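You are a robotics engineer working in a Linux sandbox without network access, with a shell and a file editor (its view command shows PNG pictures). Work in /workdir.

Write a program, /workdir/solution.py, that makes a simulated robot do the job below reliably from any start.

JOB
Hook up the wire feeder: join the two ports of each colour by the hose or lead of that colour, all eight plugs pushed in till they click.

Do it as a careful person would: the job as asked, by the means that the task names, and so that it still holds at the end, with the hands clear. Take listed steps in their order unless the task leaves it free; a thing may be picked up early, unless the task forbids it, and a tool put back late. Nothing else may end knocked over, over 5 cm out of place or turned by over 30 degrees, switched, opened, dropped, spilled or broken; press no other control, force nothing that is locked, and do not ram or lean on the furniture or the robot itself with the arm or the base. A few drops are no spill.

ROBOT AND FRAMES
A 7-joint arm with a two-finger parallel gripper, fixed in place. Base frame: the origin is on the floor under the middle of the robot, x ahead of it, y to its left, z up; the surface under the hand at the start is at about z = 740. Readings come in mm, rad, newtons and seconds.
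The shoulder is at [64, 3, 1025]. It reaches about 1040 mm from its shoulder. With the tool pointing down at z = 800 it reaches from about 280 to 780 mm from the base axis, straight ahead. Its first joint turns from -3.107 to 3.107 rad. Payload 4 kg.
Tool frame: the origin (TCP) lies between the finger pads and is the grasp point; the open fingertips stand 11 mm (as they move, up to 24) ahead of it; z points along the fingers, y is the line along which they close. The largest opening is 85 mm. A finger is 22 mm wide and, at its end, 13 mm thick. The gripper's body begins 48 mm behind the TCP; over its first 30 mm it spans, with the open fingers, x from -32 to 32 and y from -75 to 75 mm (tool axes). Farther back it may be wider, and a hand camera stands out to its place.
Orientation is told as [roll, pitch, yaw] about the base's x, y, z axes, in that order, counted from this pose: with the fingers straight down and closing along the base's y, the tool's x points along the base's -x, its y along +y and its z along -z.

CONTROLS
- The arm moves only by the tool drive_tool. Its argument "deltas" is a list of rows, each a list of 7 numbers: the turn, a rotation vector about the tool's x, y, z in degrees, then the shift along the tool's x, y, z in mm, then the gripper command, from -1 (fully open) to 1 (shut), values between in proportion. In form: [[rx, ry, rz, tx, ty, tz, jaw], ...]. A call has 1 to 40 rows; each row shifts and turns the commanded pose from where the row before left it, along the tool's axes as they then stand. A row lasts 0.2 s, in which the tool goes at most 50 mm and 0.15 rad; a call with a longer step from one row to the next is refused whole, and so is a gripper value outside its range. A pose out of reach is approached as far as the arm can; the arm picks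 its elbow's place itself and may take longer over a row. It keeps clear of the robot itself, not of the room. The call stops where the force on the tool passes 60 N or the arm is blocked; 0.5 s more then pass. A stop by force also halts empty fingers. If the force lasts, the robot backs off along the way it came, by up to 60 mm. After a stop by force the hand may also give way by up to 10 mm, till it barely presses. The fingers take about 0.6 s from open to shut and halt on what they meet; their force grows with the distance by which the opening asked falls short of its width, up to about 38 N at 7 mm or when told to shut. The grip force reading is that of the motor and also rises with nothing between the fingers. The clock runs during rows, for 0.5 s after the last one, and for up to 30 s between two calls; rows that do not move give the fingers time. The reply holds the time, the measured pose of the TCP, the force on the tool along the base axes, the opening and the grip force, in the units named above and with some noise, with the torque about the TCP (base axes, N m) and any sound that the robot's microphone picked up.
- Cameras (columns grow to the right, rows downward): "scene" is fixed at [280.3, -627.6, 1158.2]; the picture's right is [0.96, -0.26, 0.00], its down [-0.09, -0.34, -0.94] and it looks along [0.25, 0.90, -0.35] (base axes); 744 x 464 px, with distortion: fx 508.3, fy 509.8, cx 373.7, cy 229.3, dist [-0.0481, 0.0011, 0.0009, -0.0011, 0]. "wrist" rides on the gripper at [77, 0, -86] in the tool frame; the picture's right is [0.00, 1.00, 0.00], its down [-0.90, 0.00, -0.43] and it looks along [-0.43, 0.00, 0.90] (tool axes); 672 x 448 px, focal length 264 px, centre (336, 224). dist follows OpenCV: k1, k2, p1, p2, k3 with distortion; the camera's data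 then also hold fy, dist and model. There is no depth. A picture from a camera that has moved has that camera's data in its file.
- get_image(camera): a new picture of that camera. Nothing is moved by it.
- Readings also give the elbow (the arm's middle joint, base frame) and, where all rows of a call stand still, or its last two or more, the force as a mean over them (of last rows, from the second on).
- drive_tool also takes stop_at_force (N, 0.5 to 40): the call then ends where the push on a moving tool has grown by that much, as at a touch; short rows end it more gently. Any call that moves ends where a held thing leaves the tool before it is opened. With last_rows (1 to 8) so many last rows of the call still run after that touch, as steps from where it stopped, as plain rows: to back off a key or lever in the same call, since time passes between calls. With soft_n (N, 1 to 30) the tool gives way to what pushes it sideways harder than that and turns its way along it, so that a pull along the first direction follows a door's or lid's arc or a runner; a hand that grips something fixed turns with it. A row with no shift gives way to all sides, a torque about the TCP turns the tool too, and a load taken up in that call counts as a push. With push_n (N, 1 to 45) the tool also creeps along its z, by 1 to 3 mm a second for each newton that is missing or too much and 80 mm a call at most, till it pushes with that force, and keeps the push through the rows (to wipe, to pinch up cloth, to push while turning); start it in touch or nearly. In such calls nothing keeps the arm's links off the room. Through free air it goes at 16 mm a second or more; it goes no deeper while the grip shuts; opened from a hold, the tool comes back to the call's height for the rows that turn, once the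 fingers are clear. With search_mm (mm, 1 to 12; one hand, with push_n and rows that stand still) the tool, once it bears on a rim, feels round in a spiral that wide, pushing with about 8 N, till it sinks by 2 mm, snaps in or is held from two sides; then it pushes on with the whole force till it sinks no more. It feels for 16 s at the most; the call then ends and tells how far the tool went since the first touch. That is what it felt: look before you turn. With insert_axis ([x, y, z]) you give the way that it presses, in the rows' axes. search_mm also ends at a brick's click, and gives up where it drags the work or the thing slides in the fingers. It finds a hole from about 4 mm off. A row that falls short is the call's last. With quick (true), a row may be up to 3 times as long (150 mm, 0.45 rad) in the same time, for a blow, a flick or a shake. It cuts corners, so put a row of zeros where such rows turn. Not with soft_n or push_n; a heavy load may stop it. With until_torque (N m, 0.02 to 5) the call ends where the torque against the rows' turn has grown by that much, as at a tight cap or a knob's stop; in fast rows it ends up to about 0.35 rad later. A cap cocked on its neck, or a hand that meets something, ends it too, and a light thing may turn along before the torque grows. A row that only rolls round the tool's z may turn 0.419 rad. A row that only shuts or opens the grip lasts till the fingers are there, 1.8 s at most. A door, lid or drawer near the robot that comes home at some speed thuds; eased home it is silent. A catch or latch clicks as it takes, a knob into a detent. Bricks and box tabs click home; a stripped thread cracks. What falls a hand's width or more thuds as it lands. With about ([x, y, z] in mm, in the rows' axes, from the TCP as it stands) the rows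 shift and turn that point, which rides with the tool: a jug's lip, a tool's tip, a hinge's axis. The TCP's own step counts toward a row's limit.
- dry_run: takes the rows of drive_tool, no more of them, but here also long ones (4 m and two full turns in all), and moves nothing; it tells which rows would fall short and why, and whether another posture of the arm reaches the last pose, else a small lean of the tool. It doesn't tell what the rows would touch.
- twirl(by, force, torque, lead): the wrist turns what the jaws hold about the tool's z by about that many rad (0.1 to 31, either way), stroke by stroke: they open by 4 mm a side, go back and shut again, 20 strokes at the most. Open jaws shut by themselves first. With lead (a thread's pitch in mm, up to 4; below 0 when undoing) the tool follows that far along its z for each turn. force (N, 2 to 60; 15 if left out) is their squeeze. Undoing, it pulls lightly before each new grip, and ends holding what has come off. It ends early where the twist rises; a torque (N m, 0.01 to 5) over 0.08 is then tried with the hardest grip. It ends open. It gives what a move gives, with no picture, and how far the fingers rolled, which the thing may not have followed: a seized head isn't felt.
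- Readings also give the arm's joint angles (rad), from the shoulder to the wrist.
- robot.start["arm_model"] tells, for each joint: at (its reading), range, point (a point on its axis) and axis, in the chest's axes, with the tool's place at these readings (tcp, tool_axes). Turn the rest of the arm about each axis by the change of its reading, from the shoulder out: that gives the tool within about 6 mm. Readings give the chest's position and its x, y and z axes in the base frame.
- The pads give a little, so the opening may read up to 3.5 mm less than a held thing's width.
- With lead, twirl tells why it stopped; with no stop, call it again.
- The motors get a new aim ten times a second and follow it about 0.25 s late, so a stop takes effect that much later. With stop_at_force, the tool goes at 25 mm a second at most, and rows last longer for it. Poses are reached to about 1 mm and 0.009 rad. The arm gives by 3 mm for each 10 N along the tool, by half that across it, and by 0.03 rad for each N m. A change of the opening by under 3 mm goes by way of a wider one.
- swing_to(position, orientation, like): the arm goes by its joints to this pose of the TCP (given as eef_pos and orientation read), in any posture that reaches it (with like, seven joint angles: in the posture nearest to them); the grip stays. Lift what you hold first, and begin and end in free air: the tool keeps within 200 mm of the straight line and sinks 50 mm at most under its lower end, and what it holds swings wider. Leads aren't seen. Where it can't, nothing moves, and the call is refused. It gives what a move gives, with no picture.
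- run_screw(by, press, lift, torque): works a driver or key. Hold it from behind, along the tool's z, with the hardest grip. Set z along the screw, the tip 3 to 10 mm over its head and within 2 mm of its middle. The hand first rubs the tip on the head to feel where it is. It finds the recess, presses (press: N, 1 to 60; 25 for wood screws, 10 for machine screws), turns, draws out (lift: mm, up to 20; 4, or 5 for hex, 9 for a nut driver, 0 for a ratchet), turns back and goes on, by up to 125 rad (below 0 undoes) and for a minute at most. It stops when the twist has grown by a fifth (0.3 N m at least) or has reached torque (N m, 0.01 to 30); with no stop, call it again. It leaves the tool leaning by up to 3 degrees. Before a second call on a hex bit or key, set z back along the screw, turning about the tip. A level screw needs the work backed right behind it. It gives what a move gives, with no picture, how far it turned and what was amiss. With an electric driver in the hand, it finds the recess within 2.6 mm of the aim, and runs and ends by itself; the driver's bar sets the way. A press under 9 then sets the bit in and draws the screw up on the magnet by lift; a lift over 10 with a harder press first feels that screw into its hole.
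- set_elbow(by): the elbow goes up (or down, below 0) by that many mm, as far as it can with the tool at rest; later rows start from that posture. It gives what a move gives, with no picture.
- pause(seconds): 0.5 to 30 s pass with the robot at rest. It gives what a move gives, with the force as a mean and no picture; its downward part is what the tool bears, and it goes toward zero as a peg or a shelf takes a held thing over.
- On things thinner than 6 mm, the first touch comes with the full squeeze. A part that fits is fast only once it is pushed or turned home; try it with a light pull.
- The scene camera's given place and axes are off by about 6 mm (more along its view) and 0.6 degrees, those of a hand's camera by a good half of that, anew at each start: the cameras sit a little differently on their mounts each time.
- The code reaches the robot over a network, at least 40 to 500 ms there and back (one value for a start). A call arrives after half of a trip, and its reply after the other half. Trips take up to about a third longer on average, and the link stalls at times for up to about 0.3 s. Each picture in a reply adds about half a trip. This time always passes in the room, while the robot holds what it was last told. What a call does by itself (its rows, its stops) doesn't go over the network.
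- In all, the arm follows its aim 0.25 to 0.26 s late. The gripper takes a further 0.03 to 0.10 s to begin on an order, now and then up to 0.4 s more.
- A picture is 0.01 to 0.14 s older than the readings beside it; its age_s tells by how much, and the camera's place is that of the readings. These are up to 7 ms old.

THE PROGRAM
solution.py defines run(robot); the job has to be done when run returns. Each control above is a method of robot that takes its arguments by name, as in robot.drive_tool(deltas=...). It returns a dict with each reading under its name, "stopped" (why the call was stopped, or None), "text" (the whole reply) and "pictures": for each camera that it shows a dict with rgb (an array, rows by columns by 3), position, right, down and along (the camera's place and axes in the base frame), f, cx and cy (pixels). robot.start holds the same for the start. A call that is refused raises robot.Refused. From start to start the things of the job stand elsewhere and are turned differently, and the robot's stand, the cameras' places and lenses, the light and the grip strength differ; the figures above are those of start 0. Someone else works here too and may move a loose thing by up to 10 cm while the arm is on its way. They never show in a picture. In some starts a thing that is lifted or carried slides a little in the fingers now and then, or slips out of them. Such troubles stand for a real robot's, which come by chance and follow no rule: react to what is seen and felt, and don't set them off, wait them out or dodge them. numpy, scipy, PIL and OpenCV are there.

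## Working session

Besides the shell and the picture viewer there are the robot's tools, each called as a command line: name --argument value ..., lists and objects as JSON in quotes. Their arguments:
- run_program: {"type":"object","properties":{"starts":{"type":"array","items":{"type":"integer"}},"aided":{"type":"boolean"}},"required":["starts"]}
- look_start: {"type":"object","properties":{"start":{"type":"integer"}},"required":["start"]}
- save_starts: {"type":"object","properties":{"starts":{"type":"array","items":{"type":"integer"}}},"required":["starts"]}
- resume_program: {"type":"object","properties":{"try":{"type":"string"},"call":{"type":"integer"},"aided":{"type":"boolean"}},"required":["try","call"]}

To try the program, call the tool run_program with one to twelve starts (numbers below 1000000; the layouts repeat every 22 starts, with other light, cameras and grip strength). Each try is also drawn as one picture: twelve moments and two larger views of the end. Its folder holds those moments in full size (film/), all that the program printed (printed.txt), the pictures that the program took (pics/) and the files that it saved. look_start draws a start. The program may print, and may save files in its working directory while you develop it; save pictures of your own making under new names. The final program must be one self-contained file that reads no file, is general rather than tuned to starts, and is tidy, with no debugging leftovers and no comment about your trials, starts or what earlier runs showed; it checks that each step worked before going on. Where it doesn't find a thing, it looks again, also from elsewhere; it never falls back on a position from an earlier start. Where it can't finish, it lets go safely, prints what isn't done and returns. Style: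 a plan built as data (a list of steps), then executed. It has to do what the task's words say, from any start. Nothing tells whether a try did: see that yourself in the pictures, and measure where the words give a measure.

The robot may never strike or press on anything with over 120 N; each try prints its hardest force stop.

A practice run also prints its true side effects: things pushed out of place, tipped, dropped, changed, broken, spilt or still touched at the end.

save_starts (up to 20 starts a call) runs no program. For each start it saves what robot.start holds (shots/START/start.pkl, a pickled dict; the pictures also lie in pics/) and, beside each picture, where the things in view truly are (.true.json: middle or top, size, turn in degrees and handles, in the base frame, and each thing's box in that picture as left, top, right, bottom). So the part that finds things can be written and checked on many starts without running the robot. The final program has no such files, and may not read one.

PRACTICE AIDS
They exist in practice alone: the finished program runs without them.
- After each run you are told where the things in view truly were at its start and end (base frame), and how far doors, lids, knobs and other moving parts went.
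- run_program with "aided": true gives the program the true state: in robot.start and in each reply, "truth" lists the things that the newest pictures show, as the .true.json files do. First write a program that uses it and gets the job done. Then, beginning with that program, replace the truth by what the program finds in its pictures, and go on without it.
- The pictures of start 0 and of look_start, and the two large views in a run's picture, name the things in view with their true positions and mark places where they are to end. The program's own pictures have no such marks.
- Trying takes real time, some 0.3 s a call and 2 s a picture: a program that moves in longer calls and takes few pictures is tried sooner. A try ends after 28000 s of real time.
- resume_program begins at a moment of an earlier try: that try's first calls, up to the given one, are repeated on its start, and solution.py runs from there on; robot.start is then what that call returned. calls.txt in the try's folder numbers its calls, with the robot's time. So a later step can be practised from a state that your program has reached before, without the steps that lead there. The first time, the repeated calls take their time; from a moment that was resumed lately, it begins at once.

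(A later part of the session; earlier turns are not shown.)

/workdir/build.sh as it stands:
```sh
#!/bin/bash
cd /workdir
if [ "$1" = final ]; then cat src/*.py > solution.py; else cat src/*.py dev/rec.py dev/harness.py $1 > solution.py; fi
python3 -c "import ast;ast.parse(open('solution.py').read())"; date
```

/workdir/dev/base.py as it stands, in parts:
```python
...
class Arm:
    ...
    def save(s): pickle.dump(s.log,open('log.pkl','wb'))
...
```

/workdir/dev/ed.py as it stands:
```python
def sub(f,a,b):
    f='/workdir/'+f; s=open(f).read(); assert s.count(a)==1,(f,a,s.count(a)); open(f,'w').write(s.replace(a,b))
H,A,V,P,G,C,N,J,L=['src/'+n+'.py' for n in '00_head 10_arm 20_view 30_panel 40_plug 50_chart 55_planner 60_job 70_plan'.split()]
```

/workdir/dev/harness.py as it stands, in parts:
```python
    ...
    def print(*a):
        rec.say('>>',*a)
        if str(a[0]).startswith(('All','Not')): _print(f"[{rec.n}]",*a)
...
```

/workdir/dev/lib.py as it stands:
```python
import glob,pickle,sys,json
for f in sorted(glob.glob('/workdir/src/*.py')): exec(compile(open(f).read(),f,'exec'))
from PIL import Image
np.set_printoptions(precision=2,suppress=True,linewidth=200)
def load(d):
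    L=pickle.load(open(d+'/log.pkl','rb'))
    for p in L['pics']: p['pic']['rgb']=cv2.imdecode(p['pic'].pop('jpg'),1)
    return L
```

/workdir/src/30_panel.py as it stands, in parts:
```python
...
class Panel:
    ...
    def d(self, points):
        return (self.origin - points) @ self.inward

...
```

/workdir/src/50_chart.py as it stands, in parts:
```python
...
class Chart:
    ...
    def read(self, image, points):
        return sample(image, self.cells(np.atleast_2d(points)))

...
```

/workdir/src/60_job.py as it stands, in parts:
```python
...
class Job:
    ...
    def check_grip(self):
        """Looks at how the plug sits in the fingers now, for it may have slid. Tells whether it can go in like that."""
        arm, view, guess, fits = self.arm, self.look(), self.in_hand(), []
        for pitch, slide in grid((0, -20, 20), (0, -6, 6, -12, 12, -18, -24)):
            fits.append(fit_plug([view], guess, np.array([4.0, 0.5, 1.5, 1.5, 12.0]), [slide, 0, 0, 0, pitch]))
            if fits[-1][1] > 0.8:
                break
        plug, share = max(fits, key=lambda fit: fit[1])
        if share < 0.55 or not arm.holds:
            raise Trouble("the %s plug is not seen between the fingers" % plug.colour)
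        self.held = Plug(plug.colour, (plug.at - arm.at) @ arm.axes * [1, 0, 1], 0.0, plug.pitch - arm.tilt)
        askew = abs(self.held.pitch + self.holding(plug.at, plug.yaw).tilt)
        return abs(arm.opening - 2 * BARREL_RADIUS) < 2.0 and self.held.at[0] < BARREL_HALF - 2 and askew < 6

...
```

```bash
cd /workdir && cat > dev/q17.py <<'E'
import glob,re
import numpy as np
np.set_printoptions(precision=2,suppress=True,linewidth=200)
U=[];S=[]
for f in sorted(glob.glob('runs/03[6-9]_*/log.txt')+glob.glob('runs/04*/log.txt')):
    fits=[]; slid=0
    for l in open(f):
        if 'SLID' in l: slid=int(l.split()[-1])
        if 'picture' in l: fits=[]; pic=int(l.split()[2])
        if '] hold' in l: h=[float(x) for x in re.findall(r'-?\d+\.\d*',l.split('->')[1].replace('np.float64',''))]
        m=re.search(r'fit 1 \((-?\d+), (-?\d+), ([\d.]+)\) (\S+) (\S+) err',l)
        if m: fits.append([float(x) for x in m.groups()])
        if 'check_grip' in l:
            F=np.array(fits); b=F[F[:,4].argmax()]
            c=[float(x) for x in re.findall(r'-?\d+\.\d*',l.split('->')[1].replace('np.float64',''))]
            other=F[(np.abs(F[:,1]-b[1])>6)|(np.abs(F[:,3]-b[3])>12)]; o=other[other[:,4].argmax()] if len(other) else None
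            moved=abs(c[0]-h[0])>7 or abs(c[3]-h[3])>10
            row=(f.split('/')[1],pic,slid,round(c[0]-h[0],1),round(c[3]-h[3]),b[4],None if o is None else (float(o[4]),round(o[1]-b[1]),round(o[3]-b[3])))
            (S if moved or slid else U).append(row); slid=0; h=c
print('unmoved',len(U),'closest rivals:')
for r in sorted([r for r in U if r[6]],key=lambda r:r[5]-r[6][0])[:10]: print(*r)
print('moved',len(S))
for r in sorted(S,key=lambda r:r[5]-(r[6][0] if r[6] else 0))[:26]: print(*r)
E
python3 dev/q17.py | sed 's/np.float64//g'; python3 - <<'E'
exec(open('/workdir/dev/lib.py').read())
L=pickle.load(open('/workdir/runs/046_start31055/log.pkl','rb'))
ims=[cv2.imdecode(L['pics'][i]['pic']['jpg'],1)[150:400,216:456] for i in (14,29,36)]
Image.fromarray(cv2.resize(np.hstack(ims),None,fx=2,fy=2,interpolation=cv2.INTER_CUBIC)).save('/workdir/v/m.png')
E
```

```text
unmoved 545 closest rivals:
040_start398 70 0 0.9 0 0.7 (0.7, 18, -24)
038_start365 94 0 0.5 0 0.7 (0.67, -4, -23)
039_start386 70 0 1.8 -1 0.65 (0.6, 17, -24)
039_start387 14 0 -0.3 0 0.65 (0.6, 13, -24)
046_start95772 39 0 -0.3 0 0.65 (0.6, 0, -35)
038_start352 21 0 -2.5 0 0.63 (0.56, 15, -32)
039_start381 101 0 1.1 -1 0.74 (0.67, 0, -33)
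040_start416 54 0 -1.1 0 0.74 (0.67, 2, -33)
037_start336 18 0 0.7 -6 0.65 (0.58, -4, -31)
038_start352 48 0 -1.3 0 0.67 (0.6, 12, -49)
moved 190
046_start31055 14 0 16.1 -25 0.72 (0.7, -18, 24)
038_start365 14 0 18.0 -25 0.7 (0.67, -19, 24)
040_start398 33 0 15.9 -23 0.72 (0.67, -17, 23)
038_start364 44 0 -0.2 -13 0.65 (0.58, 15, -17)
038_start360 37 0 -9.3 0 0.67 (0.53, -4, -15)
039_start384 30 0 -8.9 0 0.72 (0.56, -4, 17)
039_start390 105 0 19.9 -26 0.6 (0.42, 6, 29)
038_start364 69 16 15.5 2 0.86 (0.67, -5, -25)
038_start355 75 16 0.2 0 0.67 (0.47, 3, -46)
039_start375 69 0 23.2 -24 0.56 (0.35, -25, -1)
039_start377 57 18 -0.3 0 0.79 (0.56, -1, -24)
039_start386 78 0 17.5 0 0.91 (0.67, -2, -13)
039_start387 44 17 15.1 6 0.91 (0.67, -4, -13)
039_start390 43 18 17.1 3 0.91 (0.67, -3, -15)
038_start362 142 0 12.3 1 0.93 (0.67, -3, -14)
039_start375 83 19 19.0 -1 0.84 (0.58, -7, -30)
039_start375 23 0 -9.2 1 0.67 (0.4, -1, -13)
038_start369 37 0 -3.9 -14 0.72 (0.44, 1, 14)
038_start358 54 16 14.9 2 0.93 (0.65, -4, -13)
038_start365 27 20 1.4 -1 0.74 (0.44, -9, -8)
038_start355 122 17 17.5 -1 0.88 (0.58, -3, -15)
038_start364 91 0 14.0 0 1.0 (0.7, -4, -18)
038_start368 14 17 15.4 0 0.98 (0.67, -3, -14)
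039_start390 14 18 16.6 0 0.98 (0.67, -4, -17)
038_start352 62 14 13.3 0 0.98 (0.65, -3, -14)
038_start360 36 0 13.1 2 1.0 (0.67, -3, -14)
```

View /workdir/v/m.png

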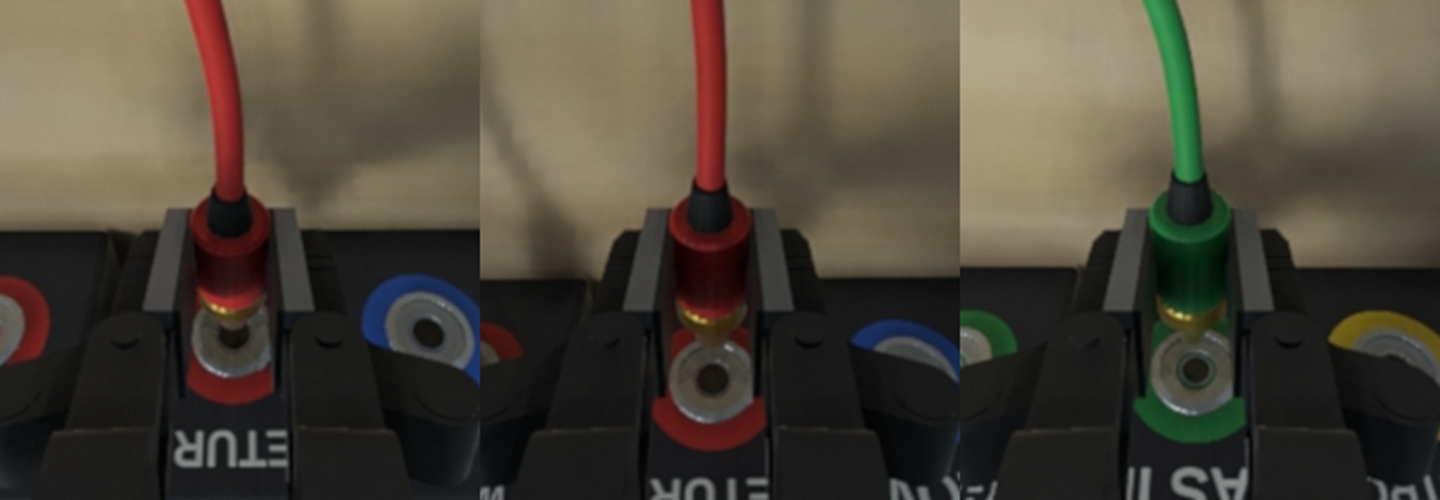

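```bash
cd /workdir && python3 - <<'E'
exec(open('dev/ed.py').read())
sub(J,"""        plug, share = max(fits, key=lambda fit: fit[1])
""","""        # Seen end on, a plug's outline can fit by chance: the more a fit is tipped, the clearer it has to be.
        plug, share = max(fits, key=lambda fit: fit[1] - 0.005 * abs(fit[0].pitch - guess.pitch))
""")
E
cat > dev/q18.py <<'E'
import glob,re
import numpy as np
n=0
for f in sorted(glob.glob('runs/03[6-9]_*/log.txt')+glob.glob('runs/04*/log.txt')):
    fits=[]
    for l in open(f):
        if 'picture' in l: fits=[]; pic=int(l.split()[2])
        if '] hold' in l: h=[float(x) for x in re.findall(r'-?\d+\.?\d*',l.split('->')[1].replace('np.float64',''))]
        m=re.search(r'fit 1 \((-?\d+), (-?\d+), ([\d.]+)\) (\S+) (\S+) err',l)
        if m: fits.append([float(x) for x in m.groups()])
        if 'check_grip' in l:
            F=np.array(fits); b=F[F[:,4].argmax()]; c=[float(x) for x in re.findall(r'-?\d+\.?\d*',l.split('->')[1].replace('np.float64',''))]
            gp=b[3]-(c[3]-h[3]); k=F[(F[:,4]-0.005*np.abs(F[:,3]-gp)).argmax()]; n+=1; h=c
            if abs(k[1]-b[1])>1.5 or abs(k[3]-b[3])>2.5: print(f.split('/')[1],pic,round(gp),b[1:].tolist(),'->',k[1:].tolist())
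print(n)
E
python3 dev/q18.py; ./build.sh
```

```text
038_start365 14 0 [70.0, 780.9, -24.6, 0.7] -> [51.0, 779.4, -0.3, 0.67]
040_start398 33 0 [68.0, 780.1, -23.0, 0.72] -> [51.0, 779.7, 0.3, 0.67]
046_start31055 14 0 [67.0, 781.6, -24.5, 0.72] -> [49.0, 780.5, 0.0, 0.7]
735
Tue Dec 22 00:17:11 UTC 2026
```

```bash
cd /workdir && for s in 143471 616195 816688; do grep '^\[' runs/046_start$s/log.txt | grep -B4 -A2 'not lie' | cut -c1-170; echo; done; grep -B12 -A16 '] reseat' runs/046_start347662/log.txt | cut -c1-200 | tail -22
```

```text
[103 231s] chart_from -> r[(100, 95, -96), (412, 78, 90)] b[(63, 112, -72), (422, 218, 108)] y[(-293, 114, -72), (65, 214, 108)]
[103 231s] plug_in ('red', (100, 95, 748.7), '->', (88, 0, 779.7))
[105 237s] fit 1 (97, 94, 747.6) -0.9 1.0 err None
[107 239s] fit 2 (98, 94, 748.1) -0.8 1.0 err None
[107 239s] >> connect: the red plug does not lie as it was charted
[117 253s] chart_from -> r[(412, 78, 90), (101, 95, -96)] b[(422, 217, 108), (62, 112, -72)] y[(-293, 115, -72), (65, 213, 102)]
[117 253s] plug_in ('red', (412, 78, 748.7), '->', (166, 0, 779.7))

[258 530s] chart_from -> y[(-430, 81, -84), (-55, 91, 90)]
[258 530s] plug_in ('yellow', (-55, 91, 750.5), '->', (-28, 0, 781.5))
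[260 535s] fit 1 (-55, 90, 748.5) 0.6 1.0 err None
[262 537s] fit 2 (-56, 91, 749.4) 0.7 0.92 err None
[262 537s] >> connect: the yellow plug does not lie as it was charted
[272 550s] chart_from -> y[(-430, 81, -84), (-56, 91, 90)]
[272 550s] plug_in ('yellow', (-430, 81, 750.5), '->', (-239, 0, 781.5))

[226 494s] chart_from -> b[(437, 194, 96), (65, 139, -84)]
[226 494s] plug_in ('blue', (65, 139, 749.0), '->', (30, 0, 780.0))
[228 500s] fit 1 (65, 140, 749.9) -2.5 1.0 err None
[230 502s] fit 2 (65, 140, 749.4) -1.3 0.91 err None
[230 502s] >> connect: the blue plug does not lie as it was charted
[240 517s] chart_from -> b[(438, 194, 96), (65, 140, -84)]
[240 517s] plug_in ('blue', (438, 194, 749.0), '->', (226, 0, 780.0))

[326 783s] fit 1 (88, 22, 780.0) -1.8 0.95 err None
[326 783s] proud red 0.9
[326 783s] fit 1 (166, 22, 780.0) -1.8 0.95 err None
[326 783s] fit 1 (166, 22, 780.1) -1.7 0.95 err None
[326 783s] fit 1 (166, 22, 780.1) -1.7 0.95 err None
[326 783s] proud red 1.1
[326 783s] fit 1 (226, 21, 780.1) -1.8 0.98 err None
[326 783s] fit 1 (226, 21, 780.1) -1.9 0.98 err None
[326 783s] fit 1 (226, 21, 780.1) -1.9 0.95 err None
[326 783s] proud blue 0.4
[326 783s] reseat ('red', np.float64(1.1))
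   327 789.4 drive 9  p[625.4, 364.7, 853.2] o[0.2, -11.9, 0.0] F[-0.2, 0.1, 0.3] w28.3 q6=-1.129 q7=-1.031 
   328 792.8 drive 13 stop_at_force=8.0 p[624.4, 365.1, 797.8] o[0.2, -12.0, 0.0] F[-0.7, 0.6, -0.2] w28.3 q6=-1.026 q7=-1.082 
   329 794.5 drive 1  p[624.6, 365.0, 798.2] o[0.2, -12.0, 0.0] F[-0.1, -1.1, -0.4] w17.3 q6=-1.026 q7=-1.082 
[329 794s] hold -> (array([-1.4,  0. , 18.7]), np.float64(-12.0))
   330 797.5 drive 13 stop_at_force=24 p[625.2, 364.7, 798.1] o[-0.1, -11.6, 0.1] F[-1.4, -0.1, 1.0] w17.3 q6=-1.044 q7=-1.072 stopped in row 10: the force on the tool changed by as much as was asked;
[330 798s] press -> (False, np.float64(0.6))
   331 798.8 drive 1  p[626.1, 364.9, 797.4] o[-0.2, -12.0, 0.1] F[0.6, 0.5, 0.2] w28.1 q6=-1.033 q7=-1.08 
   332 801.6 drive 10 stop_at_force=8.0 p[626.4, 364.9, 839.8] o[-0.2, -12.0, 0.1] F[0.2, -0.3, -0.1] w28.1 q6=-1.112 q7=-1.044 
   333 803.5 drive 5  p[551.8, 366.0, 875.8] o[-0.2, -12.1, 0.1] F[-0.4, -0.2, 0.2] w28.1 q6=-1.075 q7=-1.189 
   334 806.0 drive 8  p[478.3, 199.7, 1049.2] o[0.2, -10.4, 9.8] F[-0.6, -1.1, -0.1] w28.1 q6=-1.229 q7=-0.682 
[334 806s] >> All eight plugs are in.
```

```bash
cd /workdir && ./build.sh final && cp solution.py dev/final_047.py && diff dev/final_041.py solution.py; awk 'length>120' solution.py | wc -l; grep -n -i -E "truth|open\(|pickle|debug|start [0-9]|trial" solution.py; python3 -m pyflakes solution.py 2>&1 | head -3; python3 -c "import solution; print('imports')"
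```

```text
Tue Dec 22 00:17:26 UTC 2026
181c181
<         forearm = np.arccos(min(1.0, (span ** 2 + FOREARM ** 2 - UPPER_ARM ** 2) / (2 * span * FOREARM)))
---
>         forearm = np.arccos(np.clip((span ** 2 + FOREARM ** 2 - UPPER_ARM ** 2) / (2 * span * FOREARM), -1.0, 1.0))
279c279,280
<         hsv = cv2.cvtColor(cv2.GaussianBlur(self.rgb.astype(np.float32), (0, 0), 0.6), cv2.COLOR_RGB2HSV)
---
>         smooth = cv2.GaussianBlur(self.rgb.astype(np.float32), (0, 0), 0.6)
>         hsv = cv2.cvtColor(smooth, cv2.COLOR_RGB2HSV)
284c285
<         self.wood = (hue > 20) & (hue < 85) & (saturation > 0.08) & (saturation < 0.5) & (self.value > 45)
---
>         self.tint = np.log((smooth[..., ::2] + 1) / (smooth[..., 1:2] + 1))
309a311,316
>     def tints(self, points):
>         """The tints of those points that are in sight: how their red and their blue stand to their green."""
>         pixels = self.project(points)
>         columns, rows = pixels[self.clear(pixels)].astype(int).T
>         return self.tint[rows, columns]
> 
351c358
<         self.bench_z = self.ports[0].at[2] - PORT_HEIGHT
---
>         self.bench_z, self.bench_tint = self.ports[0].at[2] - PORT_HEIGHT, None
593a601
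> WOOD_TINTS = 0.16
606a615,620
> def bench_tint(views, panel):
>     """The tint that the bench has in this light, taken from the part of it before the ports."""
>     places = panel.place(*grid(np.linspace(*panel.ends, 30), np.linspace(30, 200, 12)).T, panel.bench_z)
>     return np.median(np.vstack([view.tints(places) for view in views]), 0)
> 
> 
623c637,638
<             for name, mask in {**view.masks, "wood": view.wood, "black": view.black}.items():
---
>             wood = distance(view.tint, panel.bench_tint) < WOOD_TINTS
>             for name, mask in {**view.masks, "wood": wood, "black": view.black}.items():
1301c1316,1317
<         plug, share = max(fits, key=lambda fit: fit[1])
---
>         # Seen end on, a plug's outline can fit by chance: the more a fit is tipped, the clearer it has to be.
>         plug, share = max(fits, key=lambda fit: fit[1] - 0.005 * abs(fit[0].pitch - guess.pitch))
1527a1544
>         panel.bench_tint = bench_tint(views, panel)
0
python3.13: No module named pyflakes
imports
```

run_program --starts '[115706,336741,943590,257609,219499,162886,41132,143770,336115,45713,390600,269297]'

```text
start 115706: the program ran to its end; ended at 580 s after 297 calls; force stops 0; side effects: none; picture: runs/047_start115706/film.png
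truly, at the start (base frame, mm): red water hose middle [614.0, 376.0, 744.0]; red hose plug middle [664.0, 531.0, 749.0], turned -16.0 degrees; red hose plug middle [573.0, 219.0, 749.0], turned 164.0 degrees; blue water hose middle [401.0, 331.0, 744.0]; blue hose plug middle [426.0, 523.0, 749.0], turned -2.0 degrees; blue hose plug middle [410.0, 138.0, 749.0], turned 178.0 degrees; green gas hose middle [486.0, 4.0, 744.0]; green hose plug middle [491.0, 166.0, 749.0], turned 0.0 degrees; green hose plug middle [491.0, -159.0, 749.0], turned 180.0 degrees; yellow control lead middle [620.0, -15.0, 744.0]; yellow plug middle [623.0, 178.0, 749.0], turned 4.0 degrees; yellow plug middle [649.0, -206.0, 749.0], turned -176.0 degrees
truly, at the end (base frame, mm): red water hose middle [547.0, 328.0, 772.0]; red hose plug middle [637.0, 365.0, 780.0], turned -90.0 degrees; red hose plug middle [638.0, 286.0, 780.0], turned -89.0 degrees; blue water hose middle [539.0, 327.0, 771.0]; blue hose plug middle [638.0, 425.0, 780.0], turned -90.0 degrees; blue hose plug middle [637.0, 229.0, 780.0], turned -91.0 degrees; green gas hose middle [547.0, 79.0, 769.0]; green hose plug middle [637.0, 113.0, 780.0], turned -90.0 degrees; green hose plug middle [637.0, 40.0, 780.0], turned -90.0 degrees; yellow control lead middle [542.0, 65.0, 772.0]; yellow plug middle [637.0, 171.0, 780.0], turned -90.0 degrees; yellow plug middle [637.0, -40.0, 780.0], turned -91.0 degrees
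All eight plugs are in.

start 336741: the program ran to its end; ended at 751 s after 384 calls; force stops 0; side effects: none; picture: runs/047_start336741/film.png
truly, at the start (base frame, mm): red water hose middle [577.0, 449.0, 744.0]; red hose plug middle [574.0, 612.0, 749.0], turned 3.0 degrees; red hose plug middle [589.0, 287.0, 749.0], turned -177.0 degrees; blue water hose middle [474.0, 436.0, 744.0]; blue hose plug middle [435.0, 625.0, 749.0], turned 17.0 degrees; blue hose plug middle [544.0, 256.0, 749.0], turned -164.0 degrees; green gas hose middle [620.0, -65.0, 744.0]; green hose plug middle [608.0, 97.0, 749.0], turned 6.0 degrees; green hose plug middle [641.0, -226.0, 749.0], turned -174.0 degrees; yellow control lead middle [472.0, 80.0, 744.0]; yellow plug middle [436.0, 270.0, 749.0], turned 16.0 degrees; yellow plug middle [539.0, -101.0, 749.0], turned -164.0 degrees
truly, at the end (base frame, mm): red water hose middle [547.0, 325.0, 771.0]; red hose plug middle [638.0, 365.0, 780.0], turned -90.0 degrees; red hose plug middle [638.0, 287.0, 780.0], turned -90.0 degrees; blue water hose middle [541.0, 326.0, 767.0]; blue hose plug middle [638.0, 425.0, 780.0], turned -90.0 degrees; blue hose plug middle [638.0, 229.0, 780.0], turned -90.0 degrees; green gas hose middle [547.0, 74.0, 767.0]; green hose plug middle [637.0, 113.0, 780.0], turned -90.0 degrees; green hose plug middle [637.0, 39.0, 780.0], turned -89.0 degrees; yellow control lead middle [542.0, 65.0, 770.0]; yellow plug middle [637.0, 170.0, 780.0], turned -89.0 degrees; yellow plug middle [637.0, -40.0, 780.0], turned -90.0 degrees
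connect: the hand or the lead has snagged
connect: the fingers do not hold the green plug by its barrel
connect: the fingers do not hold the green plug by its barrel
All eight plugs are in.

start 943590: the program ran to its end; ended at 682 s after 363 calls; force stops 0; side effects: none; picture: runs/047_start943590/film.png
truly, at the start (base frame, mm): red water hose middle [348.0, 394.0, 744.0]; red hose plug middle [245.0, 519.0, 749.0], turned 41.0 degrees; red hose plug middle [460.0, 276.0, 749.0], turned -139.0 degrees; blue water hose middle [283.0, 297.0, 744.0]; blue hose plug middle [165.0, 450.0, 749.0], turned 43.0 degrees; blue hose plug middle [426.0, 167.0, 749.0], turned -137.0 degrees; green gas hose middle [652.0, 115.0, 744.0]; green hose plug middle [539.0, 232.0, 749.0], turned 45.0 degrees; green hose plug middle [770.0, 3.0, 749.0], turned -135.0 degrees; yellow control lead middle [518.0, 46.0, 744.0]; yellow plug middle [367.0, 167.0, 749.0], turned 56.0 degrees; yellow plug middle [686.0, -49.0, 749.0], turned -124.0 degrees
truly, at the end (base frame, mm): red water hose middle [369.0, 333.0, 771.0]; red hose plug middle [405.0, 426.0, 780.0], turned -45.0 degrees; red hose plug middle [460.0, 370.0, 780.0], turned -44.0 degrees; blue water hose middle [363.0, 331.0, 766.0]; blue hose plug middle [362.0, 468.0, 780.0], turned -45.0 degrees; blue hose plug middle [500.0, 330.0, 780.0], turned -46.0 degrees; green gas hose middle [542.0, 160.0, 768.0]; green hose plug middle [583.0, 248.0, 780.0], turned -46.0 degrees; green hose plug middle [635.0, 196.0, 780.0], turned -45.0 degrees; yellow control lead middle [549.0, 147.0, 771.0]; yellow plug middle [542.0, 288.0, 780.0], turned -44.0 degrees; yellow plug middle [691.0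, 140.0, 780.0], turned -45.0 degrees
connect: the red plug does not lie as it was charted
All eight plugs are in.

start 257609: the program ran to its end; ended at 688 s after 319 calls; force stops 0; side effects: none; picture: runs/047_start257609/film.png
truly, at the start (base frame, mm): red water hose middle [641.0, 456.0, 744.0]; red hose plug middle [688.0, 611.0, 749.0], turned -15.0 degrees; red hose plug middle [603.0, 298.0, 749.0], turned 165.0 degrees; blue water hose middle [432.0, 347.0, 744.0]; blue hose plug middle [499.0, 529.0, 749.0], turned -15.0 degrees; blue hose plug middle [396.0, 158.0, 749.0], turned 165.0 degrees; green gas hose middle [602.0, 2.0, 744.0]; green hose plug middle [581.0, 163.0, 749.0], turned 9.0 degrees; green hose plug middle [632.0, -158.0, 749.0], turned -171.0 degrees; yellow control lead middle [467.0, 78.0, 744.0]; yellow plug middle [465.0, 271.0, 749.0], turned 6.0 degrees; yellow plug middle [502.0, -112.0, 749.0], turned -175.0 degrees
truly, at the end (base frame, mm): red water hose middle [547.0, 325.0, 772.0]; red hose plug middle [638.0, 365.0, 780.0], turned -90.0 degrees; red hose plug middle [638.0, 287.0, 780.0], turned -90.0 degrees; blue water hose middle [541.0, 326.0, 766.0]; blue hose plug middle [638.0, 425.0, 780.0], turned -90.0 degrees; blue hose plug middle [638.0, 229.0, 780.0], turned -90.0 degrees; green gas hose middle [547.0, 79.0, 768.0]; green hose plug middle [637.0, 113.0, 780.0], turned -90.0 degrees; green hose plug middle [637.0, 40.0, 780.0], turned -90.0 degrees; yellow control lead middle [542.0, 65.0, 771.0]; yellow plug middle [637.0, 171.0, 780.0], turned -89.0 degrees; yellow plug middle [637.0, -40.0, 780.0], turned -91.0 degrees
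All eight plugs are in.

start 219499: the program ran to its end; ended at 584 s after 310 calls; force stops 0; side effects: none; picture: runs/047_start219499/film.png
truly, at the start (base frame, mm): red water hose middle [579.0, 393.0, 744.0]; red hose plug middle [597.0, 554.0, 749.0], turned -4.0 degrees; red hose plug middle [571.0, 230.0, 749.0], turned 176.0 degrees; blue water hose middle [424.0, 337.0, 744.0]; blue hose plug middle [478.0, 522.0, 749.0], turned -11.0 degrees; blue hose plug middle [402.0, 145.0, 749.0], turned 169.0 degrees; green gas hose middle [600.0, -13.0, 744.0]; green hose plug middle [583.0, 149.0, 749.0], turned 8.0 degrees; green hose plug middle [626.0, -173.0, 749.0], turned -172.0 degrees; yellow control lead middle [449.0, 35.0, 744.0]; yellow plug middle [514.0, 217.0, 749.0], turned -15.0 degrees; yellow plug middle [416.0, -155.0, 749.0], turned 165.0 degrees
truly, at the end (base frame, mm): red water hose middle [547.0, 324.0, 771.0]; red hose plug middle [637.0, 365.0, 780.0], turned -90.0 degrees; red hose plug middle [637.0, 287.0, 780.0], turned -89.0 degrees; blue water hose middle [541.0, 327.0, 767.0]; blue hose plug middle [637.0, 425.0, 780.0], turned -90.0 degrees; blue hose plug middle [637.0, 229.0, 780.0], turned -91.0 degrees; green gas hose middle [547.0, 82.0, 771.0]; green hose plug middle [637.0, 113.0, 780.0], turned -90.0 degrees; green hose plug middle [637.0, 40.0, 780.0], turned -90.0 degrees; yellow control lead middle [543.0, 66.0, 766.0]; yellow plug middle [637.0, 171.0, 780.0], turned -90.0 degrees; yellow plug middle [637.0, -39.0, 780.0], turned -91.0 degrees
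All eight plugs are in.

start 162886: the program ran to its end; ended at 679 s after 313 calls; force stops 0; side effects: none; picture: runs/047_start162886/film.png
truly, at the start (base frame, mm): red water hose middle [436.0, 331.0, 744.0]; red hose plug middle [474.0, 489.0, 749.0], turned -12.0 degrees; red hose plug middle [407.0, 171.0, 749.0], turned 168.0 degrees; blue water hose middle [543.0, 443.0, 744.0]; blue hose plug middle [584.0, 632.0, 749.0], turned -7.0 degrees; blue hose plug middle [534.0, 250.0, 749.0], turned 173.0 degrees; green gas hose middle [464.0, 111.0, 744.0]; green hose plug middle [439.0, 271.0, 749.0], turned 11.0 degrees; green hose plug middle [499.0, -48.0, 749.0], turned -169.0 degrees; yellow control lead middle [521.0, 54.0, 744.0]; yellow plug middle [487.0, 244.0, 749.0], turned 15.0 degrees; yellow plug middle [587.0, -128.0, 749.0], turned -165.0 degrees
truly, at the end (base frame, mm): red water hose middle [497.0, 375.0, 772.0]; red hose plug middle [588.0, 415.0, 780.0], turned -90.0 degrees; red hose plug middle [588.0, 337.0, 780.0], turned -90.0 degrees; blue water hose middle [491.0, 376.0, 765.0]; blue hose plug middle [588.0, 475.0, 780.0], turned -90.0 degrees; blue hose plug middle [588.0, 279.0, 780.0], turned -90.0 degrees; green gas hose middle [497.0, 129.0, 768.0]; green hose plug middle [588.0, 163.0, 780.0], turned -90.0 degrees; green hose plug middle [587.0, 90.0, 780.0], turned -90.0 degrees; yellow control lead middle [492.0, 116.0, 771.0]; yellow plug middle [588.0, 221.0, 780.0], turned -90.0 degrees; yellow plug middle [588.0, 10.0, 780.0], turned -90.0 degrees
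All eight plugs are in.

start 41132: the program ran to its end; ended at 587 s after 298 calls; force stops 0; side effects: none; picture: runs/047_start41132/film.png
truly, at the start (base frame, mm): red water hose middle [586.0, 373.0, 744.0]; red hose plug middle [611.0, 534.0, 749.0], turned -7.0 degrees; red hose plug middle [570.0, 211.0, 749.0], turned 173.0 degrees; blue water hose middle [474.0, 468.0, 744.0]; blue hose plug middle [502.0, 659.0, 749.0], turned -4.0 degrees; blue hose plug middle [478.0, 275.0, 749.0], turned 176.0 degrees; green gas hose middle [527.0, 0.0, 744.0]; green hose plug middle [470.0, 153.0, 749.0], turned 22.0 degrees; green hose plug middle [592.0, -149.0, 749.0], turned -158.0 degrees; yellow control lead middle [601.0, -63.0, 744.0]; yellow plug middle [626.0, 128.0, 749.0], turned -3.0 degrees; yellow plug middle [607.0, -257.0, 749.0], turned 177.0 degrees
truly, at the end (base frame, mm): red water hose middle [547.0, 324.0, 771.0]; red hose plug middle [638.0, 365.0, 780.0], turned -90.0 degrees; red hose plug middle [637.0, 286.0, 780.0], turned -90.0 degrees; blue water hose middle [541.0, 327.0, 767.0]; blue hose plug middle [638.0, 425.0, 780.0], turned -90.0 degrees; blue hose plug middle [637.0, 229.0, 780.0], turned -91.0 degrees; green gas hose middle [546.0, 79.0, 771.0]; green hose plug middle [638.0, 113.0, 780.0], turned -90.0 degrees; green hose plug middle [638.0, 40.0, 780.0], turned -90.0 degrees; yellow control lead middle [543.0, 69.0, 766.0]; yellow plug middle [637.0, 171.0, 780.0], turned -90.0 degrees; yellow plug middle [637.0, -40.0, 780.0], turned -90.0 degrees
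All eight plugs are in.

start 143770: the program ran to its end; ended at 683 s after 353 calls; force stops 0; side effects: none; picture: runs/047_start143770/film.png
truly, at the start (base frame, mm): red water hose middle [627.0, 301.0, 744.0]; red hose plug middle [643.0, 462.0, 749.0], turned -1.0 degrees; red hose plug middle [585.0, 144.0, 749.0], turned 160.0 degrees; blue water hose middle [542.0, 497.0, 744.0]; blue hose plug middle [587.0, 685.0, 749.0], turned -8.0 degrees; blue hose plug middle [533.0, 305.0, 749.0], turned 177.0 degrees; green gas hose middle [515.0, 43.0, 744.0]; green hose plug middle [483.0, 203.0, 749.0], turned 13.0 degrees; green hose plug middle [556.0, -114.0, 749.0], turned -167.0 degrees; yellow control lead middle [442.0, 26.0, 744.0]; yellow plug middle [413.0, 216.0, 749.0], turned 13.0 degrees; yellow plug middle [503.0, -158.0, 749.0], turned -167.0 degrees
truly, at the end (base frame, mm): red water hose middle [547.0, 325.0, 770.0]; red hose plug middle [637.0, 365.0, 780.0], turned -90.0 degrees; red hose plug middle [637.0, 287.0, 780.0], turned -89.0 degrees; blue water hose middle [541.0, 327.0, 766.0]; blue hose plug middle [637.0, 425.0, 780.0], turned -90.0 degrees; blue hose plug middle [637.0, 229.0, 780.0], turned -90.0 degrees; green gas hose middle [547.0, 79.0, 767.0]; green hose plug middle [637.0, 113.0, 780.0], turned -90.0 degrees; green hose plug middle [637.0, 40.0, 780.0], turned -90.0 degrees; yellow control lead middle [542.0, 66.0, 770.0]; yellow plug middle [637.0, 171.0, 780.0], turned -89.0 degrees; yellow plug middle [637.0, -40.0, 780.0], turned -91.0 degrees
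All eight plugs are in.

start 336115: the program ran to its end; ended at 624 s after 289 calls; force stops 0; side effects: none; picture: runs/047_start336115/film.png
truly, at the start (base frame, mm): red water hose middle [358.0, 461.0, 744.0]; red hose plug middle [278.0, 602.0, 749.0], turned 31.0 degrees; red hose plug middle [446.0, 324.0, 749.0], turned -149.0 degrees; blue water hose middle [273.0, 317.0, 744.0]; blue hose plug middle [146.0, 462.0, 749.0], turned 46.0 degrees; blue hose plug middle [423.0, 195.0, 749.0], turned -134.0 degrees; green gas hose middle [633.0, 147.0, 744.0]; green hose plug middle [506.0, 249.0, 749.0], turned 53.0 degrees; green hose plug middle [765.0, 52.0, 749.0], turned -127.0 degrees; yellow control lead middle [566.0, 2.0, 744.0]; yellow plug middle [411.0, 118.0, 749.0], turned 58.0 degrees; yellow plug middle [737.0, -86.0, 749.0], turned -122.0 degrees
truly, at the end (base frame, mm): red water hose middle [368.0, 335.0, 772.0]; red hose plug middle [405.0, 426.0, 780.0], turned -45.0 degrees; red hose plug middle [460.0, 371.0, 780.0], turned -45.0 degrees; blue water hose middle [363.0, 331.0, 768.0]; blue hose plug middle [362.0, 468.0, 780.0], turned -45.0 degrees; blue hose plug middle [500.0, 330.0, 780.0], turned -46.0 degrees; green gas hose middle [543.0, 160.0, 769.0]; green hose plug middle [583.0, 248.0, 780.0], turned -45.0 degrees; green hose plug middle [635.0, 196.0, 780.0], turned -45.0 degrees; yellow control lead middle [549.0, 146.0, 772.0]; yellow plug middle [542.0, 288.0, 780.0], turned -44.0 degrees; yellow plug middle [691.0, 140.0, 780.0], turned -46.0 degrees
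All eight plugs are in.

start 45713: the program ran to its end; ended at 704 s after 331 calls; force stops 0; side effects: none; picture: runs/047_start45713/film.png
truly, at the start (base frame, mm): red water hose middle [334.0, 397.0, 744.0]; red hose plug middle [219.0, 513.0, 749.0], turned 46.0 degrees; red hose plug middle [455.0, 289.0, 749.0], turned -134.0 degrees; blue water hose middle [395.0, 101.0, 744.0]; blue hose plug middle [289.0, 264.0, 749.0], turned 42.0 degrees; blue hose plug middle [512.0, -55.0, 749.0], turned -150.0 degrees; green gas hose middle [451.0, 126.0, 744.0]; green hose plug middle [357.0, 257.0, 749.0], turned 35.0 degrees; green hose plug middle [561.0, 6.0, 749.0], turned -138.0 degrees; yellow control lead middle [633.0, 75.0, 744.0]; yellow plug middle [504.0, 219.0, 749.0], turned 46.0 degrees; yellow plug middle [783.0, -46.0, 749.0], turned -134.0 degrees
truly, at the end (base frame, mm): red water hose middle [369.0, 334.0, 771.0]; red hose plug middle [405.0, 426.0, 780.0], turned -45.0 degrees; red hose plug middle [460.0, 370.0, 780.0], turned -44.0 degrees; blue water hose middle [363.0, 331.0, 766.0]; blue hose plug middle [362.0, 468.0, 780.0], turned -45.0 degrees; blue hose plug middle [501.0, 330.0, 780.0], turned -46.0 degrees; green gas hose middle [543.0, 160.0, 768.0]; green hose plug middle [583.0, 248.0, 780.0], turned -45.0 degrees; green hose plug middle [635.0, 196.0, 780.0], turned -45.0 degrees; yellow control lead middle [549.0, 147.0, 770.0]; yellow plug middle [542.0, 289.0, 780.0], turned -45.0 degrees; yellow plug middle [691.0, 140.0, 780.0], turned -46.0 degrees
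All eight plugs are in.

start 390600: the program ran to its end; ended at 963 s after 417 calls; force stops 0; side effects: none; picture: runs/047_start390600/film.png
truly, at the start (base frame, mm): red water hose middle [584.0, 327.0, 744.0]; red hose plug middle [564.0, 488.0, 749.0], turned 9.0 degrees; red hose plug middle [614.0, 167.0, 749.0], turned -171.0 degrees; blue water hose middle [637.0, 523.0, 744.0]; blue hose plug middle [684.0, 711.0, 749.0], turned -9.0 degrees; blue hose plug middle [622.0, 331.0, 749.0], turned 171.0 degrees; green gas hose middle [453.0, 92.0, 744.0]; green hose plug middle [488.0, 251.0, 749.0], turned -11.0 degrees; green hose plug middle [426.0, -68.0, 749.0], turned 169.0 degrees; yellow control lead middle [538.0, -92.0, 744.0]; yellow plug middle [539.0, 101.0, 749.0], turned 5.0 degrees; yellow plug middle [570.0, -283.0, 749.0], turned -175.0 degrees
truly, at the end (base frame, mm): red water hose middle [553.0, 305.0, 771.0]; red hose plug middle [637.0, 364.0, 780.0], turned -89.0 degrees; red hose plug middle [638.0, 287.0, 780.0], turned -90.0 degrees; blue water hose middle [541.0, 325.0, 772.0]; blue hose plug middle [638.0, 425.0, 780.0], turned -90.0 degrees; blue hose plug middle [638.0, 229.0, 780.0], turned -90.0 degrees; green gas hose middle [546.0, 79.0, 770.0]; green hose plug middle [638.0, 113.0, 780.0], turned -90.0 degrees; green hose plug middle [638.0, 40.0, 780.0], turned -90.0 degrees; yellow control lead middle [543.0, 65.0, 773.0]; yellow plug middle [637.0, 170.0, 780.0], turned -89.0 degrees; yellow plug middle [637.0, -40.0, 780.0], turned -90.0 degrees
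connect: the red plug does not lie as it was charted
connect: the red plug does not lie as it was charted
connect: the red plug does not lie as it was charted
connect: the red plug does not lie as it was charted
All eight plugs are in.

start 269297: the program ran to its end; ended at 691 s after 325 calls; force stops 0; side effects: none; picture: runs/047_start269297/film.png
truly, at the start (base frame, mm): red water hose middle [342.0, 478.0, 744.0]; red hose plug middle [237.0, 602.0, 749.0], turned 42.0 degrees; red hose plug middle [453.0, 359.0, 749.0], turned -138.0 degrees; blue water hose middle [286.0, 417.0, 744.0]; blue hose plug middle [180.0, 578.0, 749.0], turned 38.0 degrees; blue hose plug middle [418.0, 275.0, 749.0], turned -142.0 degrees; green gas hose middle [511.0, 127.0, 744.0]; green hose plug middle [378.0, 219.0, 749.0], turned 57.0 degrees; green hose plug middle [650.0, 42.0, 749.0], turned -123.0 degrees; yellow control lead middle [673.0, 64.0, 744.0]; yellow plug middle [517.0, 178.0, 749.0], turned 59.0 degrees; yellow plug middle [846.0, -22.0, 749.0], turned -121.0 degrees
truly, at the end (base frame, mm): red water hose middle [369.0, 334.0, 772.0]; red hose plug middle [405.0, 426.0, 780.0], turned -45.0 degrees; red hose plug middle [460.0, 371.0, 780.0], turned -45.0 degrees; blue water hose middle [364.0, 330.0, 766.0]; blue hose plug middle [362.0, 468.0, 780.0], turned -45.0 degrees; blue hose plug middle [501.0, 330.0, 780.0], turned -45.0 degrees; green gas hose middle [542.0, 160.0, 768.0]; green hose plug middle [583.0, 248.0, 780.0], turned -45.0 degrees; green hose plug middle [635.0, 196.0, 780.0], turned -45.0 degrees; yellow control lead middle [550.0, 147.0, 770.0]; yellow plug middle [542.0, 289.0, 780.0],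 turned -45.0 degrees; yellow plug middle [691.0, 140.0, 780.0], turned -45.0 degrees
All eight plugs are in.
```

```bash
cd /workdir; python3 - <<'E'
from PIL import Image
a=[Image.open('runs/047_start%d/film.png'%s).crop((0,0,1280,600)) for s in (390600,336741)]
o=Image.new('RGB',(1280,1200)); o.paste(a[0],(0,0)); o.paste(a[1],(0,600)); o.save('v/m.png')
import glob,json
for f in sorted(glob.glob('runs/047_start390600/pics/*wrist.json')):
    p=json.load(open(f))['position']
    if p[2]<1020: print(f[-14:-11],[round(x) for x in p],end=' | ')
E
```

```text
008 [486, 172, 900] | 010 [466, 60, 931] | 013 [506, 1, 881] | 015 [537, 211, 932] | 018 [494, 203, 900] | 020 [522, 402, 879] | 023 [492, 430, 901] | 061 [500, 372, 929] | 063 [564, 387, 890] | 077 [503, 364, 865] | 097 [575, 82, 890] | 121 [398, 303, 923] | 123 [474, 268, 890] | 136 [399, 301, 924] | 139 [463, 273, 884] | 152 [398, 302, 925] | 155 [461, 273, 885] | 168 [396, 301, 926] | 170 [460, 273, 886] | 184 [380, 141, 891] | 208 [419, 261, 930] | 210 [485, 245, 889] | 222 [500, 286, 866] | 241 [400, 151, 931] | 243 [467, 150, 888] | 254 [504, 113, 864] | 272 [389, 50, 928] | 274 [452, 12, 888] | 283 [499, 40, 866] | 301 [593, 314, 897] | 324 [473, 316, 929] | 326 [544, 300, 888] | 336 [500, 230, 865] | 354 [375, 329, 929] | 356 [431, 362, 888] | 367 [500, 424, 864] | 385 [515, -148, 930] | 387 [594, -130, 889] | 400 [499, 171, 868] | 417 [303, 116, 900] | 442 [420, -6, 930] | 444 [494, -24, 889] | 452 [498, -40, 865] | 461 [486, 4, 940] | 463 [485, 138, 940] | 465 [485, 258, 940] | 467 [487, 393, 938] | 
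```

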